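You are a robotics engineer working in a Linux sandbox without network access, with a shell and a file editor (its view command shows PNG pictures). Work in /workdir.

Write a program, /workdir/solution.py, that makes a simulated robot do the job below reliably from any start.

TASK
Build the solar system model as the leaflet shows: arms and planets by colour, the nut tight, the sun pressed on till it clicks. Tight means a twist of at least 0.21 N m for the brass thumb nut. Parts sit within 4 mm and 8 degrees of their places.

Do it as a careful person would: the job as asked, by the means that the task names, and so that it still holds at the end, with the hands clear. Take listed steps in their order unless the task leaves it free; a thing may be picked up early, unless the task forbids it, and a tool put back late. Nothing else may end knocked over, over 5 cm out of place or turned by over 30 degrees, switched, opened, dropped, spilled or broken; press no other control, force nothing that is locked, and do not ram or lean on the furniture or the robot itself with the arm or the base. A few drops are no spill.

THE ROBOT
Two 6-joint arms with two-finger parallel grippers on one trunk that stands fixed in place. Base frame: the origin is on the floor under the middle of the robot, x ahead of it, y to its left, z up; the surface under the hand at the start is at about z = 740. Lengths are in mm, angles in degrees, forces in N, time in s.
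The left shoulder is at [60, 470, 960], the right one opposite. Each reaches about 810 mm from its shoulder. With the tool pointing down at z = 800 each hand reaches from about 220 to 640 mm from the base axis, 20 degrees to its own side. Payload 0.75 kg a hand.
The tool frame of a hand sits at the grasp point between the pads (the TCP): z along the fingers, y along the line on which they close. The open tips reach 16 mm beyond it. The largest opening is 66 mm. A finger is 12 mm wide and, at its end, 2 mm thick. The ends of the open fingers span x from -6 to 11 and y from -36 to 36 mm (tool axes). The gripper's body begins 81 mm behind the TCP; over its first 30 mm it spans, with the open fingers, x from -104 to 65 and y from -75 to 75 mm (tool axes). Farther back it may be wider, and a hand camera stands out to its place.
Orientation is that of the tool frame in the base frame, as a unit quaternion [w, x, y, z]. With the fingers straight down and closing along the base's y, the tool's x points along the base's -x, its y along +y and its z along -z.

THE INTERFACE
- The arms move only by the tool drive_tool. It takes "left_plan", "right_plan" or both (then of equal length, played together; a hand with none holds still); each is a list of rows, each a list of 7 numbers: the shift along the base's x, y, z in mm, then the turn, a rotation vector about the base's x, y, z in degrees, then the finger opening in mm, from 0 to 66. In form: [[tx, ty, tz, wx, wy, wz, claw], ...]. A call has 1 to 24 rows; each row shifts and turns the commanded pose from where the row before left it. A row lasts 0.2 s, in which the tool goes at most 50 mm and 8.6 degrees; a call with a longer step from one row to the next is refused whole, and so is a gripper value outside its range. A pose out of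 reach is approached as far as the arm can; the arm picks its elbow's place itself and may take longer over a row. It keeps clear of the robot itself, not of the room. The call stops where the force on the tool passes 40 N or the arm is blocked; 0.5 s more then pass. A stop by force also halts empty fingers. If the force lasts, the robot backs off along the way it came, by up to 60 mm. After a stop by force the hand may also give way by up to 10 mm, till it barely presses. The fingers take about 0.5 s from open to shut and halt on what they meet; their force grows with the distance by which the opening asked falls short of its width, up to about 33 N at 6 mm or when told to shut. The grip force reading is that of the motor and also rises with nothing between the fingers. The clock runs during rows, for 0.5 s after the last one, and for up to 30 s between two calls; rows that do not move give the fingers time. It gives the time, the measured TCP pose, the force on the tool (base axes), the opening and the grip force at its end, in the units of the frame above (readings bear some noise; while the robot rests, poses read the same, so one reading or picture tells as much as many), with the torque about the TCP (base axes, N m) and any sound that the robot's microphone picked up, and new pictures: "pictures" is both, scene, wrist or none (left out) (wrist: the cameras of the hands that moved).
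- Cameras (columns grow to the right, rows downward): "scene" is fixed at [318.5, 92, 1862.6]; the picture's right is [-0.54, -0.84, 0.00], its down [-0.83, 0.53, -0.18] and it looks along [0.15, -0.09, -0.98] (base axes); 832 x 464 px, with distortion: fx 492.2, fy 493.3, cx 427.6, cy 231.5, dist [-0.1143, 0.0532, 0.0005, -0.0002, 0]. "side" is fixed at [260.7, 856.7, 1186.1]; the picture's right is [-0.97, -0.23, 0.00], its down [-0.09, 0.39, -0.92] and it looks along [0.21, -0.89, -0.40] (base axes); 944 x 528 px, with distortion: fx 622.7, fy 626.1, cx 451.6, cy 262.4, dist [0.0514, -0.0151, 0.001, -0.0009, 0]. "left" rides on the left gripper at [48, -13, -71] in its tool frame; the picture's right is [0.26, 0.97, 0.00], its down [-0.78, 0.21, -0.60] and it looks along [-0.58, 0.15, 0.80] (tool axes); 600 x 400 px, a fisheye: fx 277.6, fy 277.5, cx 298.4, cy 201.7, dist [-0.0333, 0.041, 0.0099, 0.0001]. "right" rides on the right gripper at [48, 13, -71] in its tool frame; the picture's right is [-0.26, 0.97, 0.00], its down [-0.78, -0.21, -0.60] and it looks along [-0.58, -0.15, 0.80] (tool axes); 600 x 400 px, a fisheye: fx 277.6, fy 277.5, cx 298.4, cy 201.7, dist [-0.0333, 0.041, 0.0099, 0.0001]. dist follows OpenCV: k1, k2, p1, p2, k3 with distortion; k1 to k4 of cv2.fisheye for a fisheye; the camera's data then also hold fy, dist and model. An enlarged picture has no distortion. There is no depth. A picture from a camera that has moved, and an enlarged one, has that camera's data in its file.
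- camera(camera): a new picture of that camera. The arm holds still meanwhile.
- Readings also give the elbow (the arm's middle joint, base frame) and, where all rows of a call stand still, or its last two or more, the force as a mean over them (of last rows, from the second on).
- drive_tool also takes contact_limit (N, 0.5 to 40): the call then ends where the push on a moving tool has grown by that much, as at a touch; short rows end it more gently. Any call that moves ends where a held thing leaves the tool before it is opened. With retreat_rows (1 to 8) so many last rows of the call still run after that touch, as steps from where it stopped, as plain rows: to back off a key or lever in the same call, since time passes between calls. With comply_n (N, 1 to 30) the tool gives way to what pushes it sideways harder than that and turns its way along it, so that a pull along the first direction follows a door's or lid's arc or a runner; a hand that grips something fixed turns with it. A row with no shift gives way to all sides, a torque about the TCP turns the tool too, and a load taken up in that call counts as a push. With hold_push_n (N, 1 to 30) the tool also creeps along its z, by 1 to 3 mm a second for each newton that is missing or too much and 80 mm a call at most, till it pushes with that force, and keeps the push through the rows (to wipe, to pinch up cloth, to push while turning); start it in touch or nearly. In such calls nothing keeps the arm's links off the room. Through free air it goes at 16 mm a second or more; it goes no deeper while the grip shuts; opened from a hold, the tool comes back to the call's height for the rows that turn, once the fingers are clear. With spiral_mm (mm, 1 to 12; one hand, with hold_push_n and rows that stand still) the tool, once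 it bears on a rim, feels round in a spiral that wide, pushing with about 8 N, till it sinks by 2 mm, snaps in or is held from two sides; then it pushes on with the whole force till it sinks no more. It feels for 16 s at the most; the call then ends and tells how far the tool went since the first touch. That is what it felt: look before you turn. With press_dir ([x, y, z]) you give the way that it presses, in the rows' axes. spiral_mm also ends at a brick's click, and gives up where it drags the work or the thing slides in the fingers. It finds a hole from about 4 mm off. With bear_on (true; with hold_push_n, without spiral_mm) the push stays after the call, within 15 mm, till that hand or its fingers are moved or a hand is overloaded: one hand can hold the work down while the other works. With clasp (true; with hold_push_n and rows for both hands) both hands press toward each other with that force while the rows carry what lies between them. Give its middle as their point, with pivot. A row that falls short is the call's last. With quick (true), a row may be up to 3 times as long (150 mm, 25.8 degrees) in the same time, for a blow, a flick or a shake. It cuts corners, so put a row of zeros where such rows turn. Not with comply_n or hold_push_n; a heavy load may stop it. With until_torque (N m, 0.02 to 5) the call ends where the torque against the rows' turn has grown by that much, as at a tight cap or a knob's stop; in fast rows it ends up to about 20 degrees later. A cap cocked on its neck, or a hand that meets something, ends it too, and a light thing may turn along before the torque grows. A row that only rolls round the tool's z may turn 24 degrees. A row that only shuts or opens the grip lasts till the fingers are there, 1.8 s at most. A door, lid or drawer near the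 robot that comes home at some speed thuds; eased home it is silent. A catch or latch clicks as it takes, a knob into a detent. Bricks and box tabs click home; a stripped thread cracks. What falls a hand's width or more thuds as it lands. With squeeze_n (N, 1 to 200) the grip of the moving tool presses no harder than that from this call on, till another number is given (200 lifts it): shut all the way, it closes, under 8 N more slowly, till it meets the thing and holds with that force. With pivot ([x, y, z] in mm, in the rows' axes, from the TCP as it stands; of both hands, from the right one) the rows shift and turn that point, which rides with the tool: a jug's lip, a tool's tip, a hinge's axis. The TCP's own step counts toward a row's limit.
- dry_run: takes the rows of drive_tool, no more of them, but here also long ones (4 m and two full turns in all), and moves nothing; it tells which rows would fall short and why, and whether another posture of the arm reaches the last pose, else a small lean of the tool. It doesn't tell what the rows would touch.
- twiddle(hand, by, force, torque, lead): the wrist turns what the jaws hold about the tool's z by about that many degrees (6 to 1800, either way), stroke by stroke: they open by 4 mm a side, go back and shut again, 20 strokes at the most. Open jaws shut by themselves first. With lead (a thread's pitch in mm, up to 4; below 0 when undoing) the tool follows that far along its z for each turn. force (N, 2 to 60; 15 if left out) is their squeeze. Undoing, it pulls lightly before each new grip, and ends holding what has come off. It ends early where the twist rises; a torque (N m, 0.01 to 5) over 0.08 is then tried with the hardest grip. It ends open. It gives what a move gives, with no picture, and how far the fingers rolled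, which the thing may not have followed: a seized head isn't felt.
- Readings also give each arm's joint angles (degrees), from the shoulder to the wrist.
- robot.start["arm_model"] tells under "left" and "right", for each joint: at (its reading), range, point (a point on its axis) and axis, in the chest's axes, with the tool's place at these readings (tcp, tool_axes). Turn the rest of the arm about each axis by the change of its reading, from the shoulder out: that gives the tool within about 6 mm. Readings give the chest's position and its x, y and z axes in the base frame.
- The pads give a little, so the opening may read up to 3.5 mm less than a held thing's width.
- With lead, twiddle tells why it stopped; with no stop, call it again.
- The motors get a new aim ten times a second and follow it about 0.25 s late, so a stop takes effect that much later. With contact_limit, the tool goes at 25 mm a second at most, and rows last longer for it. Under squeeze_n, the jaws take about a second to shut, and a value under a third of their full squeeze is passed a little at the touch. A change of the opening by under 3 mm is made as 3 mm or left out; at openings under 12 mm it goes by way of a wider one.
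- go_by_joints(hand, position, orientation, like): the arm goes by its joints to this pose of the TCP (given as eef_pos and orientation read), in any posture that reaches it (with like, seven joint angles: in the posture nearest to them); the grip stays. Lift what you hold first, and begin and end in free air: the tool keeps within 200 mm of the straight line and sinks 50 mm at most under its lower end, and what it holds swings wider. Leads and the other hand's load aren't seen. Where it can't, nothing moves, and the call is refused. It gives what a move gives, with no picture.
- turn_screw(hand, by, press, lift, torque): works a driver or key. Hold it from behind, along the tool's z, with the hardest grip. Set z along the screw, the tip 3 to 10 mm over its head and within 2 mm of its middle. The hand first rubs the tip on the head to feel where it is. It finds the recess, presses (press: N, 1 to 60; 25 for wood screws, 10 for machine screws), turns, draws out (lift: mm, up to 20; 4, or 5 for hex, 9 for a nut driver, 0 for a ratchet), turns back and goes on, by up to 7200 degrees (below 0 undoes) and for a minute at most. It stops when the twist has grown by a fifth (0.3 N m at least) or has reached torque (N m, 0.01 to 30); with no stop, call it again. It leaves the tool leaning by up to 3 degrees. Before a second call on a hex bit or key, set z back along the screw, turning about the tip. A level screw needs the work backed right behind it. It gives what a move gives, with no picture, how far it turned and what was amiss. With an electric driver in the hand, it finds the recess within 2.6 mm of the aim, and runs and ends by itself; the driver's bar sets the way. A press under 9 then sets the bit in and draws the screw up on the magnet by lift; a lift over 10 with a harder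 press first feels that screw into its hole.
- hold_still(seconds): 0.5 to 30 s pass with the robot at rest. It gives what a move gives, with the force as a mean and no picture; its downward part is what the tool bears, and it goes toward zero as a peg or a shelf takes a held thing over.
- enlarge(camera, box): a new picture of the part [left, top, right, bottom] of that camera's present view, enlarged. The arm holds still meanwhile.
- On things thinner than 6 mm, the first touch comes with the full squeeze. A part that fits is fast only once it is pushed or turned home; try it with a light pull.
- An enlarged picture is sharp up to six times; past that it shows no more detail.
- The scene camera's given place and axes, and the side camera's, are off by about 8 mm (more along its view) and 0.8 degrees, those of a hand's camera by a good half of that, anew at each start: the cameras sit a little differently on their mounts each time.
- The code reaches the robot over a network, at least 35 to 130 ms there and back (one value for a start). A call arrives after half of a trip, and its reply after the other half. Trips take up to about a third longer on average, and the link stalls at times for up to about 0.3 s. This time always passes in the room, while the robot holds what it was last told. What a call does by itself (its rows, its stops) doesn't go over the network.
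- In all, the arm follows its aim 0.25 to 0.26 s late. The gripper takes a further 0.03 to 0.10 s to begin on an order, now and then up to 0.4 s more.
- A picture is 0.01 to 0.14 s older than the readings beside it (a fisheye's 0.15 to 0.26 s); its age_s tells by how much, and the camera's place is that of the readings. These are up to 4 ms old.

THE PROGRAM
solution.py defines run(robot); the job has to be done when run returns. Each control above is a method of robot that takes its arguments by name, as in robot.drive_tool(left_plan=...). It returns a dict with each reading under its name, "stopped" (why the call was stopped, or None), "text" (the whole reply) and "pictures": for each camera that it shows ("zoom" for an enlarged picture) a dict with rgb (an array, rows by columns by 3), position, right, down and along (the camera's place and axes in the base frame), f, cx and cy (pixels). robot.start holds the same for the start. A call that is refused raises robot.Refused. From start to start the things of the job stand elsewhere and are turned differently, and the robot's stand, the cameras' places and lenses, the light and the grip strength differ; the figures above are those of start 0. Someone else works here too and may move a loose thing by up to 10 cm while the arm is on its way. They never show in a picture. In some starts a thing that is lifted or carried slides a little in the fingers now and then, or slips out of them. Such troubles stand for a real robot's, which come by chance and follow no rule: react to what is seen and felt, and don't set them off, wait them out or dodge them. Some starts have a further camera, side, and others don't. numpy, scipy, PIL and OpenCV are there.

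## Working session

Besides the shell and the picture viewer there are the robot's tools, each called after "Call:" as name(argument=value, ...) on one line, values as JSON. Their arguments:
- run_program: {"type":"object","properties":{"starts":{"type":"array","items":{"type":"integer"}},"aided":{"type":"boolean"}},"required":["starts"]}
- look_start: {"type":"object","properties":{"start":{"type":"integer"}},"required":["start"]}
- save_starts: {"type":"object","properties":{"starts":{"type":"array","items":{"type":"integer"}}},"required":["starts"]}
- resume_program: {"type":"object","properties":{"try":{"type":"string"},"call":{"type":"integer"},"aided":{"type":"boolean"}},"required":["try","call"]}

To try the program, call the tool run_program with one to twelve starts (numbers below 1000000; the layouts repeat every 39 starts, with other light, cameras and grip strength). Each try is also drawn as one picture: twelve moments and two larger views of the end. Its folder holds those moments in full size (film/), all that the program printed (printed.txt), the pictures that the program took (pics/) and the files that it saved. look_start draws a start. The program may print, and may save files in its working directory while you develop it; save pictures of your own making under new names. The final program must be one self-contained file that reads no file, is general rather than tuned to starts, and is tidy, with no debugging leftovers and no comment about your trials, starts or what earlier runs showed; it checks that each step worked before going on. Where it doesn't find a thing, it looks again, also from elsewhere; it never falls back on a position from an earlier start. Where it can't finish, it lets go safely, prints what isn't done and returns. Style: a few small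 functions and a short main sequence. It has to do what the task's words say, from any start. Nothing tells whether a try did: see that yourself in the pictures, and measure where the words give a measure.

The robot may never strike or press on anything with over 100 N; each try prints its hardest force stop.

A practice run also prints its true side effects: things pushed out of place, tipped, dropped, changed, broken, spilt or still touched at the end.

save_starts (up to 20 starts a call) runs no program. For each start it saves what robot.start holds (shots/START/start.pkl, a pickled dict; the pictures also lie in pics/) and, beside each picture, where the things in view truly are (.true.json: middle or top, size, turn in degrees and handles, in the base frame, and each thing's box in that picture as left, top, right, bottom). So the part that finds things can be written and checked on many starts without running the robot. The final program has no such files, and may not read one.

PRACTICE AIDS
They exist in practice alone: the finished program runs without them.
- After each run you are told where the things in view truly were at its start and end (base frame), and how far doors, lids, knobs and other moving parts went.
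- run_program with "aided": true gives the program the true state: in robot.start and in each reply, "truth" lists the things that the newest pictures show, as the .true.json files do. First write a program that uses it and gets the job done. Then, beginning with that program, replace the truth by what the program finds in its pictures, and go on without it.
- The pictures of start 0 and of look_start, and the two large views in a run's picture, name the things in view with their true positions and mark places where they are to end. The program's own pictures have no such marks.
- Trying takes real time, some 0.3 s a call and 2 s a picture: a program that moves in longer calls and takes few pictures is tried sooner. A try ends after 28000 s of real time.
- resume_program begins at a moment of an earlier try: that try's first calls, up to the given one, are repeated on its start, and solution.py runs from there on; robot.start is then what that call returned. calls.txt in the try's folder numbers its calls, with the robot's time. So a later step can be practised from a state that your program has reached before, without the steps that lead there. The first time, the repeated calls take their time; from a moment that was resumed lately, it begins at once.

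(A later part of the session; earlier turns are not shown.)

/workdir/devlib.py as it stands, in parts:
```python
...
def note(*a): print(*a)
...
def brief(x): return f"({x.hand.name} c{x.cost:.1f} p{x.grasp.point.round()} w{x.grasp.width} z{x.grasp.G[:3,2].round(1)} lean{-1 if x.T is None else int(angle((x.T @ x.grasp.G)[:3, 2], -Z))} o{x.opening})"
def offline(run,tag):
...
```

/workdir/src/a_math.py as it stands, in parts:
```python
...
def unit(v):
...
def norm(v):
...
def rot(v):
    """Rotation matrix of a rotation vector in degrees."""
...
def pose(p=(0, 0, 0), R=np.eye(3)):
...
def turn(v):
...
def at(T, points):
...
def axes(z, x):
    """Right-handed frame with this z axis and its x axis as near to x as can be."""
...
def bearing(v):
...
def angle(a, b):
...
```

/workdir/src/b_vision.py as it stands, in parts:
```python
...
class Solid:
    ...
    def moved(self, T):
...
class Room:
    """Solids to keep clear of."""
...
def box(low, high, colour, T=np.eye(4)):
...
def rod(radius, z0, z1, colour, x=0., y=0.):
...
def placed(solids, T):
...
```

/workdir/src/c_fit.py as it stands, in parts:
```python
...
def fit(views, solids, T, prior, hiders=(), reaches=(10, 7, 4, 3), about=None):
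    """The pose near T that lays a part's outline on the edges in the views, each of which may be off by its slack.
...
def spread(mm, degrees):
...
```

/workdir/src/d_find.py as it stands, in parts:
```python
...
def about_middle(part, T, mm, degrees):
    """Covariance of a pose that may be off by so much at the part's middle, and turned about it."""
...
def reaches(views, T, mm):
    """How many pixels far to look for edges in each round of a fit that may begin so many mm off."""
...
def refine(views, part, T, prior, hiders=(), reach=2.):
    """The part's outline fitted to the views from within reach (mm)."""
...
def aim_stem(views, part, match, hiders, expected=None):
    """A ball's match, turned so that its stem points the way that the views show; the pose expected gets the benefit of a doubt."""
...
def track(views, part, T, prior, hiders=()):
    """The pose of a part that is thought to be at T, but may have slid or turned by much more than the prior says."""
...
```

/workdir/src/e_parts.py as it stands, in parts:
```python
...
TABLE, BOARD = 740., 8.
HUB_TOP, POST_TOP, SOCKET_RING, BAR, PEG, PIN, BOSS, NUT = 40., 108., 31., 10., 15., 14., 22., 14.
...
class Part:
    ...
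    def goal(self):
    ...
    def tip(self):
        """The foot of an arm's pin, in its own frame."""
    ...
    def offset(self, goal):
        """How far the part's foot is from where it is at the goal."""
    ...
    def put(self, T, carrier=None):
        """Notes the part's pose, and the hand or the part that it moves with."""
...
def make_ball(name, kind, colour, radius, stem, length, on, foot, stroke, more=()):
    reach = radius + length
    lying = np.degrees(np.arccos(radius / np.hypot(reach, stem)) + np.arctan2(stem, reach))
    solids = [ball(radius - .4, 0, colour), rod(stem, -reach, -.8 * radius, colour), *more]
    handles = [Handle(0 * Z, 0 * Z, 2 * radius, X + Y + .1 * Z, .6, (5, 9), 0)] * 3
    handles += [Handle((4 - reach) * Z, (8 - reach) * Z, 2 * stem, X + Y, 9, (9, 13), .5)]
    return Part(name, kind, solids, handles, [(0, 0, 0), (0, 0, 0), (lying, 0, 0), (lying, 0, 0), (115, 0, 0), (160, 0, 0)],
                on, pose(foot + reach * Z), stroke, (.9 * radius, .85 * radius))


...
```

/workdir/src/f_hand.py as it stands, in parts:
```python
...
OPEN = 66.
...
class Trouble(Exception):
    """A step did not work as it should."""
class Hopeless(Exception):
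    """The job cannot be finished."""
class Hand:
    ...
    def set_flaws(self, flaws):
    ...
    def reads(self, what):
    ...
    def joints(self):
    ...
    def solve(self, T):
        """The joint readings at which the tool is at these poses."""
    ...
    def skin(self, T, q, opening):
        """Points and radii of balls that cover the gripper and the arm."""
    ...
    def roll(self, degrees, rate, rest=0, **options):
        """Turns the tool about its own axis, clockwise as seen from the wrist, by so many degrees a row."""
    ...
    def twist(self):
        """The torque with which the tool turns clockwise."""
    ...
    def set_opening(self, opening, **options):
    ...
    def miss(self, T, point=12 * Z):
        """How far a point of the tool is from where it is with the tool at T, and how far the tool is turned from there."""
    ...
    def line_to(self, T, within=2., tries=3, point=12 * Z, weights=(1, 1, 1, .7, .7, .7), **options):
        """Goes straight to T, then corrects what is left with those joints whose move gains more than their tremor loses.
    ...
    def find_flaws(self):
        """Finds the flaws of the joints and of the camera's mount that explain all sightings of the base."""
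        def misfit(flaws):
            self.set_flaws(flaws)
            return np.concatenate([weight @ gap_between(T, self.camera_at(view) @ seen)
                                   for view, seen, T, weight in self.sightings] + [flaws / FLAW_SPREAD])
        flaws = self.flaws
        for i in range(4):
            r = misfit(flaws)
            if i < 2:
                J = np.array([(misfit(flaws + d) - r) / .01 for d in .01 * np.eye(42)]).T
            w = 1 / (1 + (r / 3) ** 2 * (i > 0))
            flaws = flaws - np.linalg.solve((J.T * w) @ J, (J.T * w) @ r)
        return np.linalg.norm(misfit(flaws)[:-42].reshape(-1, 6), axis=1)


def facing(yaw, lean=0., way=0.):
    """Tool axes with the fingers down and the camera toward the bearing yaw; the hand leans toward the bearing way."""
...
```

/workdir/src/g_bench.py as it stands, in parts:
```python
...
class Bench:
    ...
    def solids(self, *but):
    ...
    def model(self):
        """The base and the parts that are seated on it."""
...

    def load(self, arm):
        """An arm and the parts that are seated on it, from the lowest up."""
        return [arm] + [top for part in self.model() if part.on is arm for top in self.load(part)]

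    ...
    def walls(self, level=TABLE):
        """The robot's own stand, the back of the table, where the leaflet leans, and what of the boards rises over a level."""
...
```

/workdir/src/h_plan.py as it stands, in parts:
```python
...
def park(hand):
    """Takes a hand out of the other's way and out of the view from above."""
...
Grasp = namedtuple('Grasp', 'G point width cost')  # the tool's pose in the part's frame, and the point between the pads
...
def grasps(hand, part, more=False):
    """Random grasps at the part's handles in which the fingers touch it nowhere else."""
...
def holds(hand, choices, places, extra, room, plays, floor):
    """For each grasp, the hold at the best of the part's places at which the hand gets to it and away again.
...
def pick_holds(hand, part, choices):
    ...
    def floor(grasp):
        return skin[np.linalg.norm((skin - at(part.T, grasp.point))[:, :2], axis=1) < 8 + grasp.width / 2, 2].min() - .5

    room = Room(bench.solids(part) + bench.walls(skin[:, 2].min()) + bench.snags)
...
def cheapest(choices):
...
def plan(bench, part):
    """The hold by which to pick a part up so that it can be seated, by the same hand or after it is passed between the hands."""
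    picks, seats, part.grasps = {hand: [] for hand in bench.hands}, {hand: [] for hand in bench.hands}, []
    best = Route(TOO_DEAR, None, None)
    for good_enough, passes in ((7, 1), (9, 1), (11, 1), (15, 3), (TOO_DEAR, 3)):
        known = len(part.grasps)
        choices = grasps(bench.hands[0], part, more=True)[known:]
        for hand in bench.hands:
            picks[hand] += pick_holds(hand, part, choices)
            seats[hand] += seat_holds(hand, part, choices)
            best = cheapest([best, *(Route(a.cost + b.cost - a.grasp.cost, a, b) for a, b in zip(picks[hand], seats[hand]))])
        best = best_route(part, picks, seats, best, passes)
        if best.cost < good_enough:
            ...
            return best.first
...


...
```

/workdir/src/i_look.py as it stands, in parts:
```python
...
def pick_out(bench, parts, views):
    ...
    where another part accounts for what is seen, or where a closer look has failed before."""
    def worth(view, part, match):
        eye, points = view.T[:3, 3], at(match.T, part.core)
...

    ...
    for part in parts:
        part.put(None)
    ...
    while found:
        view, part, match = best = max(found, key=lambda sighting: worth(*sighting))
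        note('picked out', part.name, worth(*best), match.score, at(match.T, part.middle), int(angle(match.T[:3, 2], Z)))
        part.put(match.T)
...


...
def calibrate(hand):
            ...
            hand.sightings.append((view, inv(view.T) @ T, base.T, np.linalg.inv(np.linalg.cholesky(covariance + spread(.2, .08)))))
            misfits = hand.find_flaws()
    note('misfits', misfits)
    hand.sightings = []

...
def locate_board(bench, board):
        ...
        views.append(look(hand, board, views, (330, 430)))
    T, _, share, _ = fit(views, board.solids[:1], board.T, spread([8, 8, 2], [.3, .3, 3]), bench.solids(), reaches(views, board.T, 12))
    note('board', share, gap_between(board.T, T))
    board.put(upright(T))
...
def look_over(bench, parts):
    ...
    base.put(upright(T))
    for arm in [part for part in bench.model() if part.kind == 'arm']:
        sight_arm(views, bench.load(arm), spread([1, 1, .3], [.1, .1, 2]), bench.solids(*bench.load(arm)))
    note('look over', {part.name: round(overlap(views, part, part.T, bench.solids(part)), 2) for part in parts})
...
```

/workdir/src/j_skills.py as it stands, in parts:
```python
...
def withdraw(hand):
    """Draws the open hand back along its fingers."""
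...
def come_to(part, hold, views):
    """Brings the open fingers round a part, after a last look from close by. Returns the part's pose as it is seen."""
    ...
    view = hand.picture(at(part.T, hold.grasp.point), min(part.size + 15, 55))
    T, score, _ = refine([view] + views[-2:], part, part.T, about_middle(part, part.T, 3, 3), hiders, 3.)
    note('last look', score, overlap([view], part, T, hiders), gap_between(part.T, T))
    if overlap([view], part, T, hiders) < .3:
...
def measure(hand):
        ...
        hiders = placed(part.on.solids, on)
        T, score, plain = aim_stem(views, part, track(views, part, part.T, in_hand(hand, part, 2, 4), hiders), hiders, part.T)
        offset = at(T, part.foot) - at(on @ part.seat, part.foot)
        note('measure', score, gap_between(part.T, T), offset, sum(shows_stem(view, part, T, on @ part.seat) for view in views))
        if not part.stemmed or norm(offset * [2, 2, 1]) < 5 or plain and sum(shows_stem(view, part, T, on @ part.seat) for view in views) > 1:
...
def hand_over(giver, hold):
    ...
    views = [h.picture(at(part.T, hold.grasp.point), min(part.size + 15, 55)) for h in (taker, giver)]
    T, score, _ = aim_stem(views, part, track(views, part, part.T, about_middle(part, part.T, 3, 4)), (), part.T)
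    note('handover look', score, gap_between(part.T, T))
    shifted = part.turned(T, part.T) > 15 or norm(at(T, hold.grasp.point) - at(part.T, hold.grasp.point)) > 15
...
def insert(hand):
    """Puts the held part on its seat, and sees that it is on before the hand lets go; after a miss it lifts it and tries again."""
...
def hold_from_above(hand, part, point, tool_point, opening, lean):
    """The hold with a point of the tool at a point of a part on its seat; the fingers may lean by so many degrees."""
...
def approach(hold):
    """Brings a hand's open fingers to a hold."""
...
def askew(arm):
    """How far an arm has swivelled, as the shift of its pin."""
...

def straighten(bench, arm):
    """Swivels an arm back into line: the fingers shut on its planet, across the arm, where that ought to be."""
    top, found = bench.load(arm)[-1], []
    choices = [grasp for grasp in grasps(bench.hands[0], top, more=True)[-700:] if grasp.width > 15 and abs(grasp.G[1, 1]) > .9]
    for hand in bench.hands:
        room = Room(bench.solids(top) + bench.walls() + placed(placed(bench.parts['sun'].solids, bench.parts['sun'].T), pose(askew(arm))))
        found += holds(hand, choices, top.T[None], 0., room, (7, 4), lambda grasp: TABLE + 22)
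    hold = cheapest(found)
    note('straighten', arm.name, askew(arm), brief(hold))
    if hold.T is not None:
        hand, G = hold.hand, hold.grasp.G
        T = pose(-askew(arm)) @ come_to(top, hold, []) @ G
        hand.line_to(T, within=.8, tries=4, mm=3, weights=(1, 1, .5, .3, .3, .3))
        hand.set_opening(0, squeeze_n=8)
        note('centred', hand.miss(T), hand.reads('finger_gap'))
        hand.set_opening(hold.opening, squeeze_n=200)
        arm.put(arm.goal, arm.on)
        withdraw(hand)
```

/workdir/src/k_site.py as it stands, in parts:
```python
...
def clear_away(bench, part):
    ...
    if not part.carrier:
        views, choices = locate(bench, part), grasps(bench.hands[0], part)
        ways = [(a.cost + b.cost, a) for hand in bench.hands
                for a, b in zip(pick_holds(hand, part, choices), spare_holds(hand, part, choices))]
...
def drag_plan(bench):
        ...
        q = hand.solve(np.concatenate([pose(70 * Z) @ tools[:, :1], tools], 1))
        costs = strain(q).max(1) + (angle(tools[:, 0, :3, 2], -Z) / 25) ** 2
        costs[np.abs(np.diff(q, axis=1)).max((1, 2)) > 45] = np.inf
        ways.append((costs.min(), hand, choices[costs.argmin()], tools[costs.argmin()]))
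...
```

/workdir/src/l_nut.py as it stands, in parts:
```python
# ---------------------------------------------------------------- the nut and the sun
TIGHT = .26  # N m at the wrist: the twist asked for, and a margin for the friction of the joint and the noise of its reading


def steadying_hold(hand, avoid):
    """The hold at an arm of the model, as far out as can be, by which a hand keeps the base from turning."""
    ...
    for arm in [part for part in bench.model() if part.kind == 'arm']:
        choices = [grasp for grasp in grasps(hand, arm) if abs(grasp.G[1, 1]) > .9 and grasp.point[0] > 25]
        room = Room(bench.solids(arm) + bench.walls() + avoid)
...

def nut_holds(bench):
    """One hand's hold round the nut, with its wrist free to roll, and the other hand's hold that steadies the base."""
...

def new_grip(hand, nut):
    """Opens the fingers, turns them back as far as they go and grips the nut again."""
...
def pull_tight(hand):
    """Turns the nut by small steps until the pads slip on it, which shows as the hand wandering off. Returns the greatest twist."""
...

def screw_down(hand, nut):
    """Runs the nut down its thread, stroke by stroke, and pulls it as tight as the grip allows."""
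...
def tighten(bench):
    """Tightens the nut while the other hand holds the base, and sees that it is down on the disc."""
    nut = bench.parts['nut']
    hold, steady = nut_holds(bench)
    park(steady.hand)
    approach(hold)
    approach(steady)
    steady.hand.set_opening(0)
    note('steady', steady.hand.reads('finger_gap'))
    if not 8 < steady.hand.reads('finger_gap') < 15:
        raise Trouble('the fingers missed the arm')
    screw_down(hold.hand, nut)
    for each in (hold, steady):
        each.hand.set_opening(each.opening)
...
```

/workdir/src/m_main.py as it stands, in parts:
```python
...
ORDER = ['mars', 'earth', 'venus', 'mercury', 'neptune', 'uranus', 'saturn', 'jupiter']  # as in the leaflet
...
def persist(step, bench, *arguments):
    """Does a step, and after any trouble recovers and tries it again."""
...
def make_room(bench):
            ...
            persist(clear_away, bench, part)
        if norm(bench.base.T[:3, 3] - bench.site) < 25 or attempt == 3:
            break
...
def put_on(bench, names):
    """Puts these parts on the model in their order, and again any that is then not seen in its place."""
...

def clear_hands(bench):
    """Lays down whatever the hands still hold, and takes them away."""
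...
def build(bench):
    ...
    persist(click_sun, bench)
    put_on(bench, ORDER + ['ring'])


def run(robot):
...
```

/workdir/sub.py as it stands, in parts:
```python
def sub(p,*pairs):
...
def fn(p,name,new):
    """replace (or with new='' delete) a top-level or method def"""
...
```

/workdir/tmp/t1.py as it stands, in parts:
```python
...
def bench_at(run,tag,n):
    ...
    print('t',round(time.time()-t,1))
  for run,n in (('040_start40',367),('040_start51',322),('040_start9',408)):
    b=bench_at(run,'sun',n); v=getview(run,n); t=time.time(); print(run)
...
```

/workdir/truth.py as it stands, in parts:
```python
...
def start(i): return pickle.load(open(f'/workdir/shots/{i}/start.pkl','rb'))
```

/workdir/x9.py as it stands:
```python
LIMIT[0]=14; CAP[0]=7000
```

```bash
cd /workdir && cat > tmp/e1.py <<'EOF'
from sub import *
fn('j_', 'straighten', '''
def straighten(bench, arm):
    """Swivels an arm back into line: the fingers shut on its planet, across the arm, where that ought to be."""
    top, back = bench.load(arm)[-1], pose(-askew(arm))
    choices = [grasp for grasp in grasps(bench.hands[0], top, more=True)[-700:] if grasp.width > 15 and abs(grasp.G[1, 1]) > .9]
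    room, found = Room(bench.solids(top) + bench.walls() + bench.snags), []
    for hand in bench.hands:
        ends = [holds(hand, choices, T[None], 0., room, (7, 4), lambda grasp: TABLE + 22) for T in (top.T, back @ top.T)]
        found += [a._replace(cost=a.cost + b.cost, opening=min(a.opening, b.opening)) for a, b in zip(*ends) if a.cost + b.cost < np.inf]
    if found:
        hold = cheapest(found)
        note('straighten', arm.name, askew(arm), brief(hold))
        hand, T = hold.hand, back @ come_to(top, hold, []) @ hold.grasp.G
        hand.line_to(T, within=.8, tries=4, mm=3, weights=(1, 1, .5, .3, .3, .3))
        hand.set_opening(0)
        note('centred', hand.miss(T), hand.reads('finger_gap'))
        hand.set_opening(hold.opening)
        arm.put(arm.goal, arm.on)
        withdraw(hand)
''')
sub('g_', """    def load(self, arm):""", """    def arms(self):
        return [part for part in self.model() if part.kind == 'arm']

    def load(self, arm):""")
sub('i_', "    for arm in [part for part in bench.model() if part.kind == 'arm']:\n", "    for arm in bench.arms():\n")
sub('l_', "    for arm in [part for part in bench.model() if part.kind == 'arm']:\n", "    for arm in bench.arms():\n",
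    "grasp.point[0] > 25]", "grasp.point[0] > 25][:150]",
    "the noise of its reading\n", "the noise of its reading\nSTROKES = [(first, length) for length in (275, 190, 110) for first in range(-145, 140 - length, 42)]  # the wrist's rolls, in degrees\n")
fn('l_', 'nut_holds', '''
def swept(hand, T, first, length):
    """Solids that cover a hand at the nut while its wrist rolls through a stroke."""
    rolls = np.arange(first - 10, first + length + 25, 25) - hand.side * hand.solve(T)[5]
    bracket = box([-119, -38, -153], [-42, 38, -81], 'black')
    body = [rod(95, -225, -60, 'black'), rod(65, -60, 16, 'black'), *(bracket.moved(turn(roll * Z)) for roll in rolls)]
    return hand.solids(T, OPEN)[-2:] + placed(body, T)


def nut_holds(bench):
    """One hand's hold round the nut, the other hand's hold that steadies the base, and the stroke that the two leave free."""
    nut, best, least = bench.parts['nut'], None, np.inf
    for hand in bench.hands:
        hold = hold_from_above(hand, nut, (9 + nut.offset(nut.goal)[2]) * Z, 3 * Z, 46, 0)
        for first, length in STROKES:
            if hold.cost + 700 / length + 4 < least:
                steady = steadying_hold(hand.other, swept(hand, hold.T @ hold.grasp.G, first, length))
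                cost = hold.cost + 700 / length + steady.cost
                best, least = ((hold, steady, (first, length)), cost) if cost < least else (best, least)
    if best is None:
        raise Trouble('the hands do not get at the nut and the base together')
    note('nut holds', least, brief(best[0]), brief(best[1]), best[2])
    return best
''')
fn('l_', 'new_grip', '''
def wind_back(hand, nut, first):
    """Opens the fingers round the nut and rolls them back to where a stroke begins."""
    middle = at(nut.goal, 18.5 * Z)
    hand.set_opening(52)
    hand.line_to(pose(middle, hand.T[:3, :3]), within=5, tries=2, point=0 * Z, mm=8)
    hand.roll(first - hand.side * hand.joints()[5], 23)
    hand.line_to(pose(middle, axes(-Z, hand.T[:3, 0])), within=1.5, tries=4, point=0 * Z, mm=8)


def grip(hand, least, most, what):
    """Shuts the fingers on something whose width lies between two values."""
    hand.set_opening(0)
    note('grip', what, hand.T[:3, 3] - hand.bench.parts['nut'].goal[:3, 3], angle(hand.T[:3, 2], -Z), hand.reads('finger_gap'))
    if not least < hand.reads('finger_gap') < most:
        raise Trouble(f'the {hand.name} hand missed the {what}')
''')
fn('l_', 'screw_down', '''
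def screw_down(hand, nut, first, length):
    """Runs the nut down its thread, stroke by stroke, and pulls it as tight as the grip allows."""
    twists = []
    for _ in range(12 + 4500 // length):
        wind_back(hand, nut, first)
        grip(hand, 25, 32, 'nut')
        if twists and twists[-1] > TIGHT / 2:
            twists.append(pull_tight(hand))
        else:
            twists = [TIGHT] * bool(hand.roll(length, 6, until_torque=.12)['stopped'])
        note('stroke', hand.joints()[5], hand.twist(), hand.T[:3, 3] - nut.goal[:3, 3], angle(hand.T[:3, 2], -Z), hand.reads('finger_gap'))
        if len(twists) > 3 and max(twists[1:]) > TIGHT:
            return
    raise Trouble('the nut does not get tight')
''')
sub('l_', """    hold, steady = nut_holds(bench)
    park(steady.hand)
    approach(hold)
    approach(steady)
    steady.hand.set_opening(0)
    note('steady', steady.hand.reads('finger_gap'))
    if not 8 < steady.hand.reads('finger_gap') < 15:
        raise Trouble('the fingers missed the arm')
    screw_down(hold.hand, nut)
""", """    hold, steady, (first, length) = nut_holds(bench)
    park(steady.hand)
    approach(hold)
    wind_back(hold.hand, nut, first)
    approach(steady)
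    grip(steady.hand, 8, 15, 'arm')
    screw_down(hold.hand, nut, first, length)
""")
sub('h_', """        return skin[np.linalg.norm((skin - at(part.T, grasp.point))[:, :2], axis=1) < 8 + grasp.width / 2, 2].min() - .5
""", """        lowest = skin[np.linalg.norm((skin - at(part.T, grasp.point))[:, :2], axis=1) < 8 + grasp.width / 2, 2].min()
        return np.clip(TABLE + BOARD + 2, lowest - 7 * (part.kind == 'ring'), lowest) - .5
""")
sub('k_', "grasps(bench.hands[0], part)\n", "grasps(bench.hands[0], part, more=True)\n",
 "(angle(tools[:, 0, :3, 2], -Z) / 25) ** 2\n", "(angle(tools[:, 0, :3, 2], -Z) / 25) ** 2 - 2 * np.abs(tools[:, 0, :3, 1] @ unit(bench.site - start[:3, 3]))\n")
sub('m_', "bench.site) < 25 or", "bench.site) < 32 or", """def clear_hands(bench):""", '''def line_up(bench):
    """Straightens the arms that have been pushed askew, and sees that all is still in its place."""
    names = ORDER + ['ring']
    for _ in range(4):
        crooked = [arm for arm in bench.arms() if norm(askew(arm)) > 2.5]
        for arm in crooked:
            persist(straighten, bench, arm)
        if crooked:
            persist(look_over, bench, [bench.parts[name] for name in names])
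            put_on(bench, names)
    for arm in [arm for arm in bench.arms() if norm(askew(arm)) > 4]:
        raise Hopeless(f'the {arm.name} stays askew')


def clear_hands(bench):''', "    put_on(bench, ORDER + ['ring'])\n", "    put_on(bench, ORDER + ['ring'])\n    line_up(bench)\n")
EOF
PYTHONPATH=. python3 tmp/e1.py; cat > tmp/t2.py <<'EOF'
from devlib import *
for s in (36,55,59,40,9):
    b=offline(f'040_start{s}','nut'); t=time.time(); print(s,b.base.T[:3,3],round(bearing(b.base.T[:3,0])))
    try: nut_holds(b)
    except Trouble as e: print(e)
    print('t',round(time.time()-t,1))
for s in (42,9,40):
    b=offline(f'040_start{s}','jupiter'); t=time.time(); print(s,b.parts['ring'].T[:3,3],b.parts['saturn'].T[:3,3])
    try: plan(b,b.parts['ring'])
    except Trouble as e: print(e)
    print('t',round(time.time()-t,1))
EOF
./py tmp/t2.py 2>&1 | cut -c1-260
```

```text
36 [346.57 -35.75 740.  ] 79
the hands do not get at the nut and the base together
t 13.0
55 [379.15 -34.79 740.  ] 63
nut holds 13.864737114219182 (right c0.6 p[ 0.  0. 17.] w44 z[ 0.  0. -1.] lean0 o46) (left c6.9 p[45.  0.  5.] w12 z[-0.8  0.  -0.5] lean56 o26) (23, 110)
t 16.0
59 [385.82 -89.06 740.  ] -3
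nut holds 9.819548100778233 (right c0.5 p[ 0.  0. 15.] w44 z[ 0.  0. -1.] lean0 o46) (left c6.8 p[50.  0.  5.] w12 z[-0.7  0.  -0.7] lean47 o26) (-145, 275)
t 5.8
40 [405.47 -58.94 740.  ] -100
nut holds 7.8726534888333735 (right c0.5 p[ 0.  0. 16.] w44 z[ 0.  0. -1.] lean0 o46) (left c4.8 p[91.  0.  5.] w12 z[-0.8  0.  -0.6] lean50 o26) (-145, 275)
t 2.5
9 [322.16 -61.49 740.  ] 134
nut holds 6.364556238802498 (right c0.4 p[ 0.  0. 16.] w44 z[ 0.  0. -1.] lean0 o46) (left c3.4 p[108.   0.   5.] w12 z[-0.5  0.  -0.9] lean27 o26) (-145, 275)
t 4.2
42 [ 511.34 -376.75  761.78] [458.92  75.68 824.4 ]
PLAN ring 700 2.857200537000809 (right c1.3 p[0. 0. 2.] w58 z[ 0.1  0.5 -0.9] lean27 o66.0) (right c1.8 p[0. 0. 2.] w58 z[ 0.1  0.5 -0.9] lean27 o66.0)
t 9.2
9 [ 476.75 -416.99  762.07] [466.69 -68.4  824.4 ]
PLAN ring 700 1.194107811080917 (right c0.6 p[0. 0. 2.] w58 z[-0.1  0.1 -1. ] lean7 o66.0) (right c0.7 p[0. 0. 2.] w58 z[-0.1  0.1 -1. ] lean7 o66.0)
t 8.9
40 [ 515.03 -445.28  761.38] [324.68  53.13 824.4 ]
PLAN ring 700 1.1883335760805542 (right c0.6 p[0. 0. 2.] w58 z[-0.1  0.1 -1. ] lean8 o66.0) (right c0.6 p[0. 0. 2.] w58 z[-0.1  0.1 -1. ] lean8 o66.0)
t 14.3
```

```bash
cd /workdir && cat > tmp/e1.py <<'EOF'
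from sub import *
fn('l_', 'steadying_hold', '''
def steadying_hold(hand, avoid):
    """The hold at an arm of the model, as far out as can be, by which a hand keeps the base from turning."""
    bench, found = hand.bench, []
    turns = [rot(lean * Y) @ facing(yaw) for lean in range(-24, 80, 6) for yaw in (0, 180)]
    for arm in bench.arms():
        points = [arm.tip - [back, 0, BAR / 2] for back in (1, 12, 35) if arm.tip[0] - back > 28]
        choices = [Grasp(pose(point - R @ [2, 0, 11], R), point, 12, 300 / (SOCKET_RING + point[0])) for point in points for R in turns]
        found += holds(hand, choices, arm.T[None], 0., Room(bench.solids(arm) + bench.walls() + avoid), (8, 5), lambda grasp: TABLE + 15)
    return cheapest(found)
''')
EOF
PYTHONPATH=. python3 tmp/e1.py; cat > tmp/t2.py <<'EOF'
from devlib import *
for s in (36,55,59):
    b=offline(f'040_start{s}','nut'); t=time.time(); print(s,b.base.T[:3,3],round(bearing(b.base.T[:3,0])))
    try: nut_holds(b)
    except Trouble as e: print(e)
    print('t',round(time.time()-t,1))
import devlib
devlib.note=lambda *a: None
for p in ((346,-36),(410,-90),(320,-110),(400,20)):
    out=[]
    for yaw in range(0,360,24):
        b.base.put(pose([*p,740],rot(yaw*Z)))
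        try: h,s,st=nut_holds(b); out.append(f"{h.hand.name[0]}{st[1]}/{int(s.grasp.point[0])}/{s.cost:.0f}")
        except Trouble as e: out.append('NONE')
    print(p,' '.join(out))
EOF
time ./py tmp/t2.py 2>&1 | cut -c1-260
```

```text
36 [346.57 -35.75 740.  ] 79
nut holds 13.795456477340627 (right c0.5 p[ 0.  0. 15.] w44 z[ 0.  0. -1.] lean0 o46) (left c6.9 p[40.  0.  5.] w12 z[-0.9  0.  -0.5] lean59 o28) (23, 110)
t 7.6
55 [379.15 -34.79 740.  ] 63
nut holds 9.276588732557231 (right c0.6 p[ 0.  0. 17.] w44 z[ 0.  0. -1.] lean0 o46) (left c6.2 p[53.  0.  5.] w12 z[-0.7  0.  -0.7] lean48 o28) (-145, 275)
t 5.2
59 [385.82 -89.06 740.  ] -3
nut holds 7.751913926613842 (right c0.5 p[ 0.  0. 15.] w44 z[ 0.  0. -1.] lean0 o46) (left c4.8 p[66.  0.  5.] w12 z[-0.7  0.  -0.7] lean48 o28) (-145, 275)
t 1.4
(346, -36) l275/142/2 l275/126/3 l275/126/3 l275/110/3 r275/142/2 r275/142/2 r275/142/2 r275/126/3 r275/126/3 r275/110/3 r275/94/4 r275/94/4 r275/79/4 l275/142/2 l275/142/2
(410, -90) r275/66/5 r275/66/6 r275/66/5 r190/66/5 r275/53/6 r275/142/2 r275/142/2 r275/126/3 r275/142/2 r275/142/2 r275/126/3 r275/126/3 r275/94/4 r275/79/4 r275/79/5
(320, -110) r275/66/5 r275/53/6 r275/53/6 NONE r275/142/3 r275/142/2 r275/142/2 r275/126/3 r275/126/3 r275/110/3 r275/94/4 r275/94/4 r275/79/4 r275/79/4 r275/66/5
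(400, 20) l275/126/3 l275/126/3 l275/110/3 l275/110/3 l275/94/4 l275/94/4 l275/79/4 l275/79/4 l275/66/5 l275/142/2 l275/142/2 l275/142/2 l275/126/3 l275/142/2 l275/142/2
real	2m58.519s
user	2m55.890s
sys	0m0.157s
```

```bash
cd /workdir && cat > tmp/e1.py <<'EOF'
from sub import *
sub('l_', "cost = hold.cost + 700 / length + steady.cost\n", "cost = hold.cost + 700 / length + min(steady.cost, 30)\n",
 "raise Trouble('the hands do not get at the nut and the base together')", "raise Trouble('no hand gets at the nut')",
 '"""Tightens the nut while the other hand holds the base, and sees that it is down on the disc."""', '"""Tightens the nut, with the other hand holding the base if it can, and sees that the nut is down on the disc."""',
 """    approach(steady)
    grip(steady.hand, 8, 15, 'arm')
    screw_down(hold.hand, nut, first, length)
    for each in (hold, steady):
        each.hand.set_opening(each.opening)
    for each in (steady, hold):
        withdraw(each.hand)
""", """    helpers = [steady] * (steady.T is not None)
    for each in helpers:
        approach(each)
        grip(each.hand, 8, 15, 'arm')
    screw_down(hold.hand, nut, first, length)
    for each in [hold] + helpers:
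        each.hand.set_opening(each.opening)
    for each in helpers + [hold]:
        withdraw(each.hand)
""")
EOF
PYTHONPATH=. python3 tmp/e1.py; cat runs/040_start*/log.txt | grep TROUBLE | sed -E 's/^\[[^]]*\] //' | cut -c1-90 | sort | uniq -c | sort -rn; grep -h "END cpu" runs/040_*/log.txt; cat > strip.py <<'EOF'
import ast,glob,re,sys
src=''.join(open(f).read() for f in sorted(glob.glob('/workdir/src/[a-y]_*.py')))
out='\n'.join(l for l in src.split('\n') if not re.match(r'\s*(note|save|keep)\(.*\)$',l))
open(sys.argv[1],'w').write(out); tree=ast.parse(out)
for f in ast.walk(tree):
    if isinstance(f,ast.FunctionDef):
        st={n.id for n in ast.walk(f) if isinstance(n,ast.Name) and isinstance(n.ctx,ast.Store)}|{a.arg for a in f.args.args}
        ld={n.id for n in ast.walk(f) if isinstance(n,ast.Name) and isinstance(n.ctx,ast.Load)}
        if st-ld-{'_','self'}: print('unused',f.name,st-ld-{'_','self'})
names=[n.id for n in ast.walk(tree) if isinstance(n,ast.Name) and isinstance(n.ctx,ast.Load)]+[n.attr for n in ast.walk(tree) if isinstance(n,ast.Attribute) and isinstance(n.ctx,ast.Load)]
for n in ast.walk(tree):
    if isinstance(n,ast.FunctionDef) and n.name not in names and n.name not in('run','__init__'): print('dead',n.name)
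    if isinstance(n,ast.Attribute) and isinstance(n.ctx,ast.Store) and n.attr not in names: print('dead attr',n.attr)
for n in tree.body:
    if isinstance(n,ast.Assign):
        for t in ast.walk(n):
            if isinstance(t,ast.Name) and isinstance(t.ctx,ast.Store) and t.id not in names: print('dead const',t.id)
print([w for w in ('note','save','keep','brief') if re.search(r'\b'+w+r'\(',out)], len(out.split('\n')),'lines', max(map(len,out.split('\n'))))
EOF
python3 strip.py tmp/final.py
```

```text
     29 TROUBLE the hands do not get at the nut and the base together
     20 TROUBLE the neptune arm is not where it was
     10 TROUBLE the saturn arm is not where it was
     10 TROUBLE no hand can bring the ring to its place
      6 TROUBLE the base slipped out of the right hand
      5 TROUBLE the saturn is not where it was
      5 TROUBLE the left hand has no free way
      3 TROUBLE no hand can take the saturn out of the way
      2 TROUBLE the saturn arm is no longer where it was
      2 TROUBLE the left fingers met something
      2 TROUBLE the base is not where it was
      1 TROUBLE the uranus arm is not where it was
      1 TROUBLE the uranus arm has shifted in the fingers
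      1 TROUBLE the sun has shifted in the fingers
      1 TROUBLE the saturn cannot be seated as it is held
      1 TROUBLE the saturn arm has shifted in the fingers
      1 TROUBLE the right fingers met something
      1 TROUBLE the nut is not to be seen in its place
      1 TROUBLE the nut does not get tight
      1 TROUBLE the neptune arm has shifted in the fingers
      1 TROUBLE the left hand missed the neptune arm
      1 TROUBLE the left hand cannot get out of the way
      1 TROUBLE the earth arm is no longer where it was
      1 TROUBLE the earth arm has shifted in the fingers
      1 ('TROUBLE', Trouble('the hands do not get at the nut and the base together'))
[3604 c1172 t2381] END cpu 358.24 rss 286
[5796 c1591 t3407] END cpu 595.92 rss 292
[6718 c1839 t3778] END cpu 651.24 rss 283
[6165 c1791 t3751] END cpu 603.23 rss 311
[6152 c1648 t3685] END cpu 927.22 rss 308
[5831 c1688 t3450] END cpu 582.78 rss 292
[5424 c1528 t3236] END cpu 530.27 rss 261
[3420 c1114 t2298] END cpu 372.72 rss 308
[3121 c1072 t2156] END cpu 383.97 rss 328
[7057 c2013 t4158] END cpu 738.27 rss 301
unused pick_out {'best'}
unused calibrate {'misfits'}
unused locate_board {'share'}
unused come_to {'score'}
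unused measure {'score'}
unused hand_over {'score'}
unused wish {'q'}
unused wish {'q'}
dead wrap
dead const _
dead const _
dead const _
dead const _
[] 2379 lines 160
```

```bash
cd /workdir && cat > tmp/e1.py <<'EOF'
from sub import *
sub('i_', "view, part, match = best = max(", "view, part, match = max(", "worth(*best)", "worth(view, part, match)",
 "            misfits = hand.find_flaws()\n    note('misfits', misfits)\n", "            hand.find_flaws()\n",
 "    T, _, share, _ = fit(views, board.solids[:1], board.T, spread([8, 8, 2], [.3, .3, 3]), bench.solids(), reaches(views, board.T, 12))\n    note('board', share, ",
 "    T = fit(views, board.solids[:1], board.T, spread([8, 8, 2], [.3, .3, 3]), bench.solids(), reaches(views, board.T, 12))[0]\n    note('board', ")
sub('f_', "        return np.linalg.norm(misfit(flaws)[:-42].reshape(-1, 6), axis=1)\n", "        self.set_flaws(flaws)\n")
sub('j_', "    T, score, _ = refine([view] + views[-2:], part, part.T, about_middle(part, part.T, 3, 3), hiders, 3.)\n    note('last look', score, ", "    T = refine([view] + views[-2:], part, part.T, about_middle(part, part.T, 3, 3), hiders, 3.).T\n    note('last look', ",
 "        T, score, plain = aim_stem(views, part, track(views, part, part.T, in_hand", "        T, _, plain = aim_stem(views, part, track(views, part, part.T, in_hand", "note('measure', score, ", "note('measure', _, ",
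 "    T, score, _ = aim_stem(views, part, track(views, part, part.T, about_middle(part, part.T, 3, 4)), (), part.T)\n    note('handover look', score, ", "    T = aim_stem(views, part, track(views, part, part.T, about_middle(part, part.T, 3, 4)), (), part.T).T\n    note('handover look', ")
fn('a_', 'wrap', '')
EOF
PYTHONPATH=. python3 tmp/e1.py; python3 strip.py tmp/final.py; grep -l "left hand has no free way\|saturn is not where\|cannot get out" runs/040*/log.txt; for f in $(grep -l "left hand has no free way\|cannot get out" runs/040*/log.txt); do echo $f; grep -v "\] pic" $f | grep -B3 -A1 "no free way\|cannot get out" | cut -c1-190 | head -32; done
```

```text
unused wish {'q'}
unused wish {'q'}
dead const _
dead const _
dead const _
dead const _
[] 2375 lines 160
runs/040_start40/log.txt
runs/040_start42/log.txt
runs/040_start9/log.txt
runs/040_start40/log.txt
[5914 c1649 t3388] ONWARD -0.56 (right c1.4 p[0. 0. 2.] w58 z[ 0.  0. -1.] lean0 o66.0)
[5964 c1658 t3417] support 0.15 [ 1.6  0.1  0.4 -0.  -0.1 -2.5]
[5964 c1658 t3417] TROUBLE the saturn is not where it was
[5975 c1662 t3423] TROUBLE the left hand has no free way
[6002 c1669 t3437] locate base 0.51 [-0.  -0.1  0.   0.   0.  -0.1]
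[6002 c1669 t3437] TROUBLE the left hand cannot get out of the way
[6011 c1673 t3443] TROUBLE the left hand has no free way
[6024 c1678 t3450] locate base 0.54 [ 0.  -0.4  0.   0.   0.   0. ]
--
[6084 c1686 t3480] support 0.15 [ 1.4 -0.2 -0.6 -0.  -0.1 -2. ]
[6084 c1686 t3480] TROUBLE the saturn is not where it was
[6103 c1692 t3491] locate base 0.13 [  0.    0.2   0.    0.    0.  -18.9]
[6104 c1692 t3491] TROUBLE the left hand has no free way
[6121 c1698 t3501] locate base 0.65 [0.4 0.2 0.  0.  0.  0. ]
runs/040_start42/log.txt
[4500 c1304 t2681] ONWARD -0.76 (right c1.2 p[0. 0. 0.] w32 z[ 0.4  0.3 -0.9] lean29 o42)
[4533 c1312 t2704] support 0.14 [-2.9  4.8 -3.  -0.2  0.1 -1.9]
[4533 c1312 t2704] TROUBLE the uranus arm is not where it was
[4541 c1316 t2709] TROUBLE the left hand has no free way
[4552 c1321 t2716] TROUBLE the left hand has no free way
[4567 c1327 t2726] locate base 0.58 [-0.  -0.   0.   0.   0.  -0.4]
```

```bash
cd /workdir && free -m; cat /sys/fs/cgroup/memory.max /sys/fs/cgroup/memory.peak 2>/dev/null; df -h . | tail -1; du -sh runs; echo 'LIMIT[0]=22; CAP[0]=8200' > x9.py; ./mk x9.py; cat > tmp/t3.py <<'EOF'
from devlib import *
import devlib
sys.path.insert(0,'tmp'); from t1 import bench_at
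for run,n in (('040_start40',367),('040_start51',322),('040_start9',408)):
    b=bench_at(run,'sun',n)
    def stop(top,hold,v): raise Trouble('x')
    devlib.come_to=stop
    for arm in b.arms():
        arm.put(arm.goal@turn(4*Z),b.base); t=time.time()
        try: straighten(b,arm); print('NO HOLD',arm.name)
        except Trouble: pass
        arm.put(arm.goal,b.base)
    print('t',time.time()-t)
EOF
./py tmp/t3.py | cut -c1-170
```

```text
               total        used        free      shared  buff/cache   available
Mem:            3984         322        3694          13         182        3661
Swap:              0           0           0
/dev/vda        252G  6.0G   76G   8% /
4.2G	runs
straighten mercury arm [ 2.84 -0.36 -0.  ] (right c0.9 p[0. 0. 0.] w18 z[-0.1 -0.1 -1. ] lean6 o32)
straighten venus arm [ 2.98  2.31 -0.  ] (right c1.0 p[0. 0. 0.] w24 z[-0.  0. -1.] lean1 o38)
straighten earth arm [ 0.59  4.64 -0.  ] (right c1.7 p[0. 0. 0.] w25.0 z[-0.   0.3 -1. ] lean15 o39.0)
straighten mars arm [-3.42  4.41 -0.  ] (right c4.9 p[0. 0. 0.] w21.0 z[ 0.3 -0.2 -0.9] lean18 o35.0)
straighten jupiter arm [-6.58  0.83 -0.  ] (left c1.2 p[0. 0. 0.] w46 z[-0.1  0.  -1. ] lean8 o60)
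straighten saturn arm [-6.12 -4.75 -0.  ] (left c1.3 p[0. 0. 2.] w58 z[-0.  0. -1.] lean0 o66.0)
straighten uranus arm [-1.11 -8.79 -0.  ] (right c1.0 p[0. 0. 0.] w32 z[-0.1  0.  -1. ] lean6 o46)
straighten neptune arm [ 6.11 -7.89 -0.  ] (right c1.1 p[0. 0. 0.] w31.0 z[-0.1  0.  -1. ] lean4 o45.0)
t 0.5873782634735107
straighten mercury arm [ 2.82  0.5  -0.  ] (right c0.9 p[0. 0. 0.] w18 z[-0.1 -0.  -1. ] lean5 o32)
straighten venus arm [ 2.16  3.09 -0.  ] (right c1.3 p[0. 0. 0.] w24 z[-0.1  0.  -1. ] lean3 o38)
straighten earth arm [-0.81  4.61 -0.  ] (right c3.3 p[0. 0. 0.] w25.0 z[ 0.1  0.2 -1. ] lean11 o39.0)
straighten mars arm [-4.57  3.2  -0.  ] (left c1.4 p[0. 0. 0.] w21.0 z[-0.2 -0.2 -1. ] lean17 o35.0)
straighten jupiter arm [-6.53 -1.15 -0.  ] (left c1.0 p[0. 0. 0.] w46 z[-0.1 -0.  -1. ] lean8 o60)
straighten saturn arm [-4.44 -6.35 -0.  ] (left c1.2 p[0. 0. 2.] w58 z[-0.1 -0.  -1. ] lean3 o66.0)
straighten uranus arm [ 1.54 -8.73 -0.  ] (right c0.8 p[0. 0. 0.] w32 z[ 0. -0. -1.] lean2 o46)
straighten neptune arm [ 8.18 -5.72 -0.  ] (right c1.3 p[0. 0. 0.] w31.0 z[ 0.2 -0.  -1. ] lean12 o45.0)
t 0.6021528244018555
straighten mercury arm [-2.01 -2.04  0.  ] (left c1.1 p[0. 0. 0.] w18 z[-0.2  0.1 -1. ] lean10 o32)
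straighten venus arm [ 0.03 -3.77  0.  ] (right c0.9 p[0. 0. 0.] w24 z[-0.1  0.1 -1. ] lean4 o38)
straighten earth arm [ 3.33 -3.28  0.  ] (right c1.0 p[0. 0. 0.] w25.0 z[ 0.  0. -1.] lean3 o39.0)
straighten mars arm [5.58 0.04 0.  ] (right c0.9 p[0. 0. 0.] w21.0 z[ 0.   0.1 -1. ] lean5 o35.0)
straighten jupiter arm [4.65 4.73 0.  ] (right c1.0 p[0. 0. 0.] w46 z[-0.1  0.1 -1. ] lean6 o60)Traceback (most recent call last):
  File "/workdir/tmp/t3.py", line 10, in <module>
    try: straighten(b,arm); print('NO HOLD',arm.name)
         ~~~~~~~~~~^^^^^^^
  File "/workdir/src/j_skills.py", line 341, in straighten
    ends = [holds(hand, choices, T[None], 0., room, (7, 4), lambda grasp: TABLE + 22) for T in (top.T, back @ top.T)]
            ~~~~~^^^^^^^^^^^^^^^^^^^^^^^^^^^^^^^^^^^^^^^^^^^^^^^^^^^^^^^^^^^^^^^^^^^^
  File "/workdir/src/h_plan.py", line 106, in holds
    tools = places[None] @ np.array([grasp.G for grasp in choices])[:, None]
            ~~~~~~~~~~~~~^~~~~~~~~~~~~~~~~~~~~~~~~~~~~~~~~~~~~~~~~~~~~~~~~~~
ValueError: matmul: Input operand 1 has a mismatch in its core dimension 0, with gufunc signature (n?,k),(k,m?)->(n?,m?) (size 0 is different from 4)
```

```bash
cd /workdir && for s in 9 40 41 42 51; do echo == $s; sed -n '/STATE uranus$/,/STATE saturn$/p' runs/040_start$s/log.txt | grep -E "PLAN|gap|ONWARD|TROUBLE|CHECK|STATE" | cut -c1-200 | head -12; done; grep -h -B3 "no hand can take the saturn" runs/040*/log.txt | grep -v pic | cut -c1-150 | head
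```

```text
== 9
[6328 c1815 t3752] STATE uranus
[6350 c1821 t3769] PLAN saturn 162 3.45 (right c2.0 p[0. 0. 0.] w38 z[ 0.   0.7 -0.7] lean43 o56) (right c2.0 p[0. 0. 0.] w38 z[ 0.   0.7 -0.7] lean44 o48)
[6369 c1829 t3789] gap 36.30 38 [ 0.9  0.4 -0.2  0.2 -0.  -0.1]
[6374 c1831 t3793] STATE saturn_picked
[6374 c1831 t3793] ONWARD 0.01 (right c2.0 p[0. 0. 0.] w38 z[ 0.   0.7 -0.7] lean44 o48)
[6473 c1854 t3830] CHECK saturn 0.24 [ 0.5  0.6 -0.3 -2.   0.7 -0. ]
[6473 c1854 t3830] STATE saturn
== 40
[5435 c1513 t3100] STATE uranus
[5459 c1520 t3120] PLAN saturn 93 3.88 (right c2.4 p[0. 0. 0.] w38 z[ 0.7  0.1 -0.7] lean44 o56) (right c1.6 p[0. 0. 0.] w38 z[ 0.7  0.1 -0.7] lean44 o48)
[5480 c1531 t3142] gap 36.50 38 [ 0.3 -0.3  0.7  0.1  0.1 -0.1]
[5484 c1533 t3145] STATE saturn_picked
[5485 c1533 t3145] ONWARD -0.34 (right c1.7 p[0. 0. 0.] w38 z[ 0.7  0.1 -0.7] lean44 o48)
[5603 c1566 t3192] CHECK saturn 0.16 [ 0.1  1.1 -2.   0.3 -0.6  0. ]
[5603 c1566 t3192] STATE saturn
== 41
[5236 c1460 t3068] STATE uranus
[5273 c1470 t3093] PLAN saturn 87 3.43 (right c1.8 p[0. 0. 0.] w38 z[ 0.7 -0.2 -0.7] lean44 o56) (right c1.7 p[0. 0. 0.] w38 z[ 0.7 -0.2 -0.7] lean44 o48)
[5287 c1477 t3109] gap 36.00 38 [ 1.2 -0.2  1.1 -0.2 -0.2 -0. ]
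[5292 c1479 t3112] STATE saturn_picked
[5292 c1479 t3112] ONWARD -0.31 (right c1.7 p[0. 0. 0.] w38 z[ 0.7 -0.2 -0.7] lean44 o48)
[5376 c1503 t3152] TROUBLE the saturn arm is not where it was
[5437 c1523 t3198] PLAN saturn 352 5.51 (left c2.2 p[0. 0. 0.] w38 z[ 0.3 -0.6 -0.7] lean40 o56) (left c3.4 p[0. 0. 0.] w38 z[ 0.3 -0.6 -0.7] lean42 o48)
[5471 c1536 t3229] gap 36.00 38 [-0.7  0.8 -0.5  0.3  0.2  0.1]
[5480 c1539 t3233] STATE saturn_picked
[5480 c1539 t3233] ONWARD -0.21 (left c1.8 p[0. 0. 0.] w38 z[ 0.3 -0.6 -0.7] lean42 o48)
[5506 c1547 t3248] TROUBLE the saturn arm is not where it was
[5576 c1569 t3292] ONWARD -0.21 (left c1.8 p[0. 0. 0.] w38 z[ 0.3 -0.6 -0.7] lean42 o48)
== 42
[4792 c1389 t2849] STATE uranus
[4833 c1400 t2879] PLAN saturn 177 7.22 (right c1.7 p[  0.   0. -28.] w12.2 z[-0.3  0.2  0.9] lean30 o30.2) (left c2.2 p[0. 0. 0.] w38 z[ 0.3  0.8 -0.5] lean56 o48)
[4858 c1413 t2902] gap 11.20 12.20 [ 0.7  0.  -0.   1.6  0.1  0.3]
[4864 c1415 t2906] STATE saturn_picked
[4874 c1415 t2906] TROUBLE the saturn cannot be seated as it is held
[4904 c1421 t2925] ONWARD 5.57 (left c2.2 p[0. 0. 0.] w38 z[ 0.3  0.8 -0.5] lean56 o48)
[4958 c1439 t2957] gap 36.00 38 [ 1.  -0.5  1.1  1.4 -0.7 -0.8]
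[4965 c1442 t2961] ONWARD 0.16 (left c2.2 p[0. 0. 0.] w38 z[ 0.3  0.8 -0.5] lean56 o48)
[5060 c1470 t3007] CHECK saturn 0.26 [ 0.4  0.2  1.  -3.6  0.9 -0. ]
[5060 c1470 t3007] STATE saturn
== 51
[4713 c1326 t2786] STATE uranus
[4735 c1333 t2805] PLAN saturn 102 2.86 (right c1.6 p[0. 0. 0.] w38 z[-0.1 -0.6 -0.8] lean38 o56) (right c1.3 p[0. 0. 0.] w38 z[-0.1 -0.6 -0.8] lean38 o48)
[4768 c1345 t2834] gap 36.10 38 [-0.3  0.5 -0.4  0.9  0.5  0.8]
[4773 c1347 t2837] STATE saturn_picked
[4773 c1347 t2837] ONWARD -0.70 (right c1.3 p[0. 0. 0.] w38 z[-0.1 -0.6 -0.8] lean38 o48)
[4848 c1367 t2865] CHECK saturn 0.21 [ 0.7  0.6  0.3  1.1 -0.3  0. ]
[4848 c1367 t2865] STATE saturn
[5259 c1467 t3096] STATE uranus
[5290 c1475 t3124] STATE ring
[5326 c1491 t3148] STATE uranus
[5346 c1497 t3168] STATE ring
[967 c320 t755] stem saturn 4.25 4.25 0.17
[967 c320 t755] locate saturn 3 0.29 [ 300.9 -192.9  774.2] 0 0.28
[968 c320 t755] TROUBLE no hand can take the saturn out of the way
--
[998 c335 t786] stem saturn 7.31 7.31 0.21
[998 c335 t786] locate saturn 3 0.30 [ 301.1 -192.9  774.1] 0 0.46
[999 c335 t786] TROUBLE no hand can take the saturn out of the way
--
[1040 c352 t822] stem saturn 2.99 2.99 0.05
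[1040 c352 t822] locate saturn 4 0.25 [ 300.5 -193.   774.5] 0 0.57
```

```bash
cd /workdir && cat > tmp/e1.py <<'EOF'
from sub import *
sub('e_', "X + Y + .1 * Z, .6, (5, 9), 0)] * 3", "X + Y + (1 if more else .1) * Z, .6, (5, 9), 0)] * 3")
EOF
PYTHONPATH=. python3 tmp/e1.py; cat > tmp/t3.py <<'EOF'
from devlib import *
for s in (9,40,42):
    b=offline(f'040_start{s}','uranus'); t=time.time(); plan(b,b.parts['saturn']); print(time.time()-t, sum(g.width>15 for g in b.parts['saturn'].grasps))
EOF
./py tmp/t3.py | cut -c1-200; ./mk x9.py; python3 -c "
import sys; sys.path.insert(0,'/workdir'); import solution; print('ok')"
```

```text
PLAN saturn 143 2.662531822672885 (right c1.4 p[0. 0. 0.] w38 z[-0.5  0.4 -0.8] lean38 o56) (right c1.3 p[0. 0. 0.] w38 z[-0.5  0.4 -0.8] lean38 o48)
1.752985954284668 58
PLAN saturn 161 3.97615404227066 (right c2.5 p[0. 0. 0.] w38 z[ 0.7 -0.1 -0.7] lean45 o48) (right c1.7 p[0. 0. 0.] w38 z[ 0.7 -0.1 -0.7] lean44 o48)
1.796579122543335 68
PLAN saturn 153 6.131063305006325 (right c1.4 p[  0.   0. -27.] w12.2 z[-0.1  0.1  1. ] lean16 o30.2) (left c1.2 p[0. 0. 0.] w38 z[-0.2  0.6 -0.8] lean35 o48)
2.1981887817382812 73
ok
```

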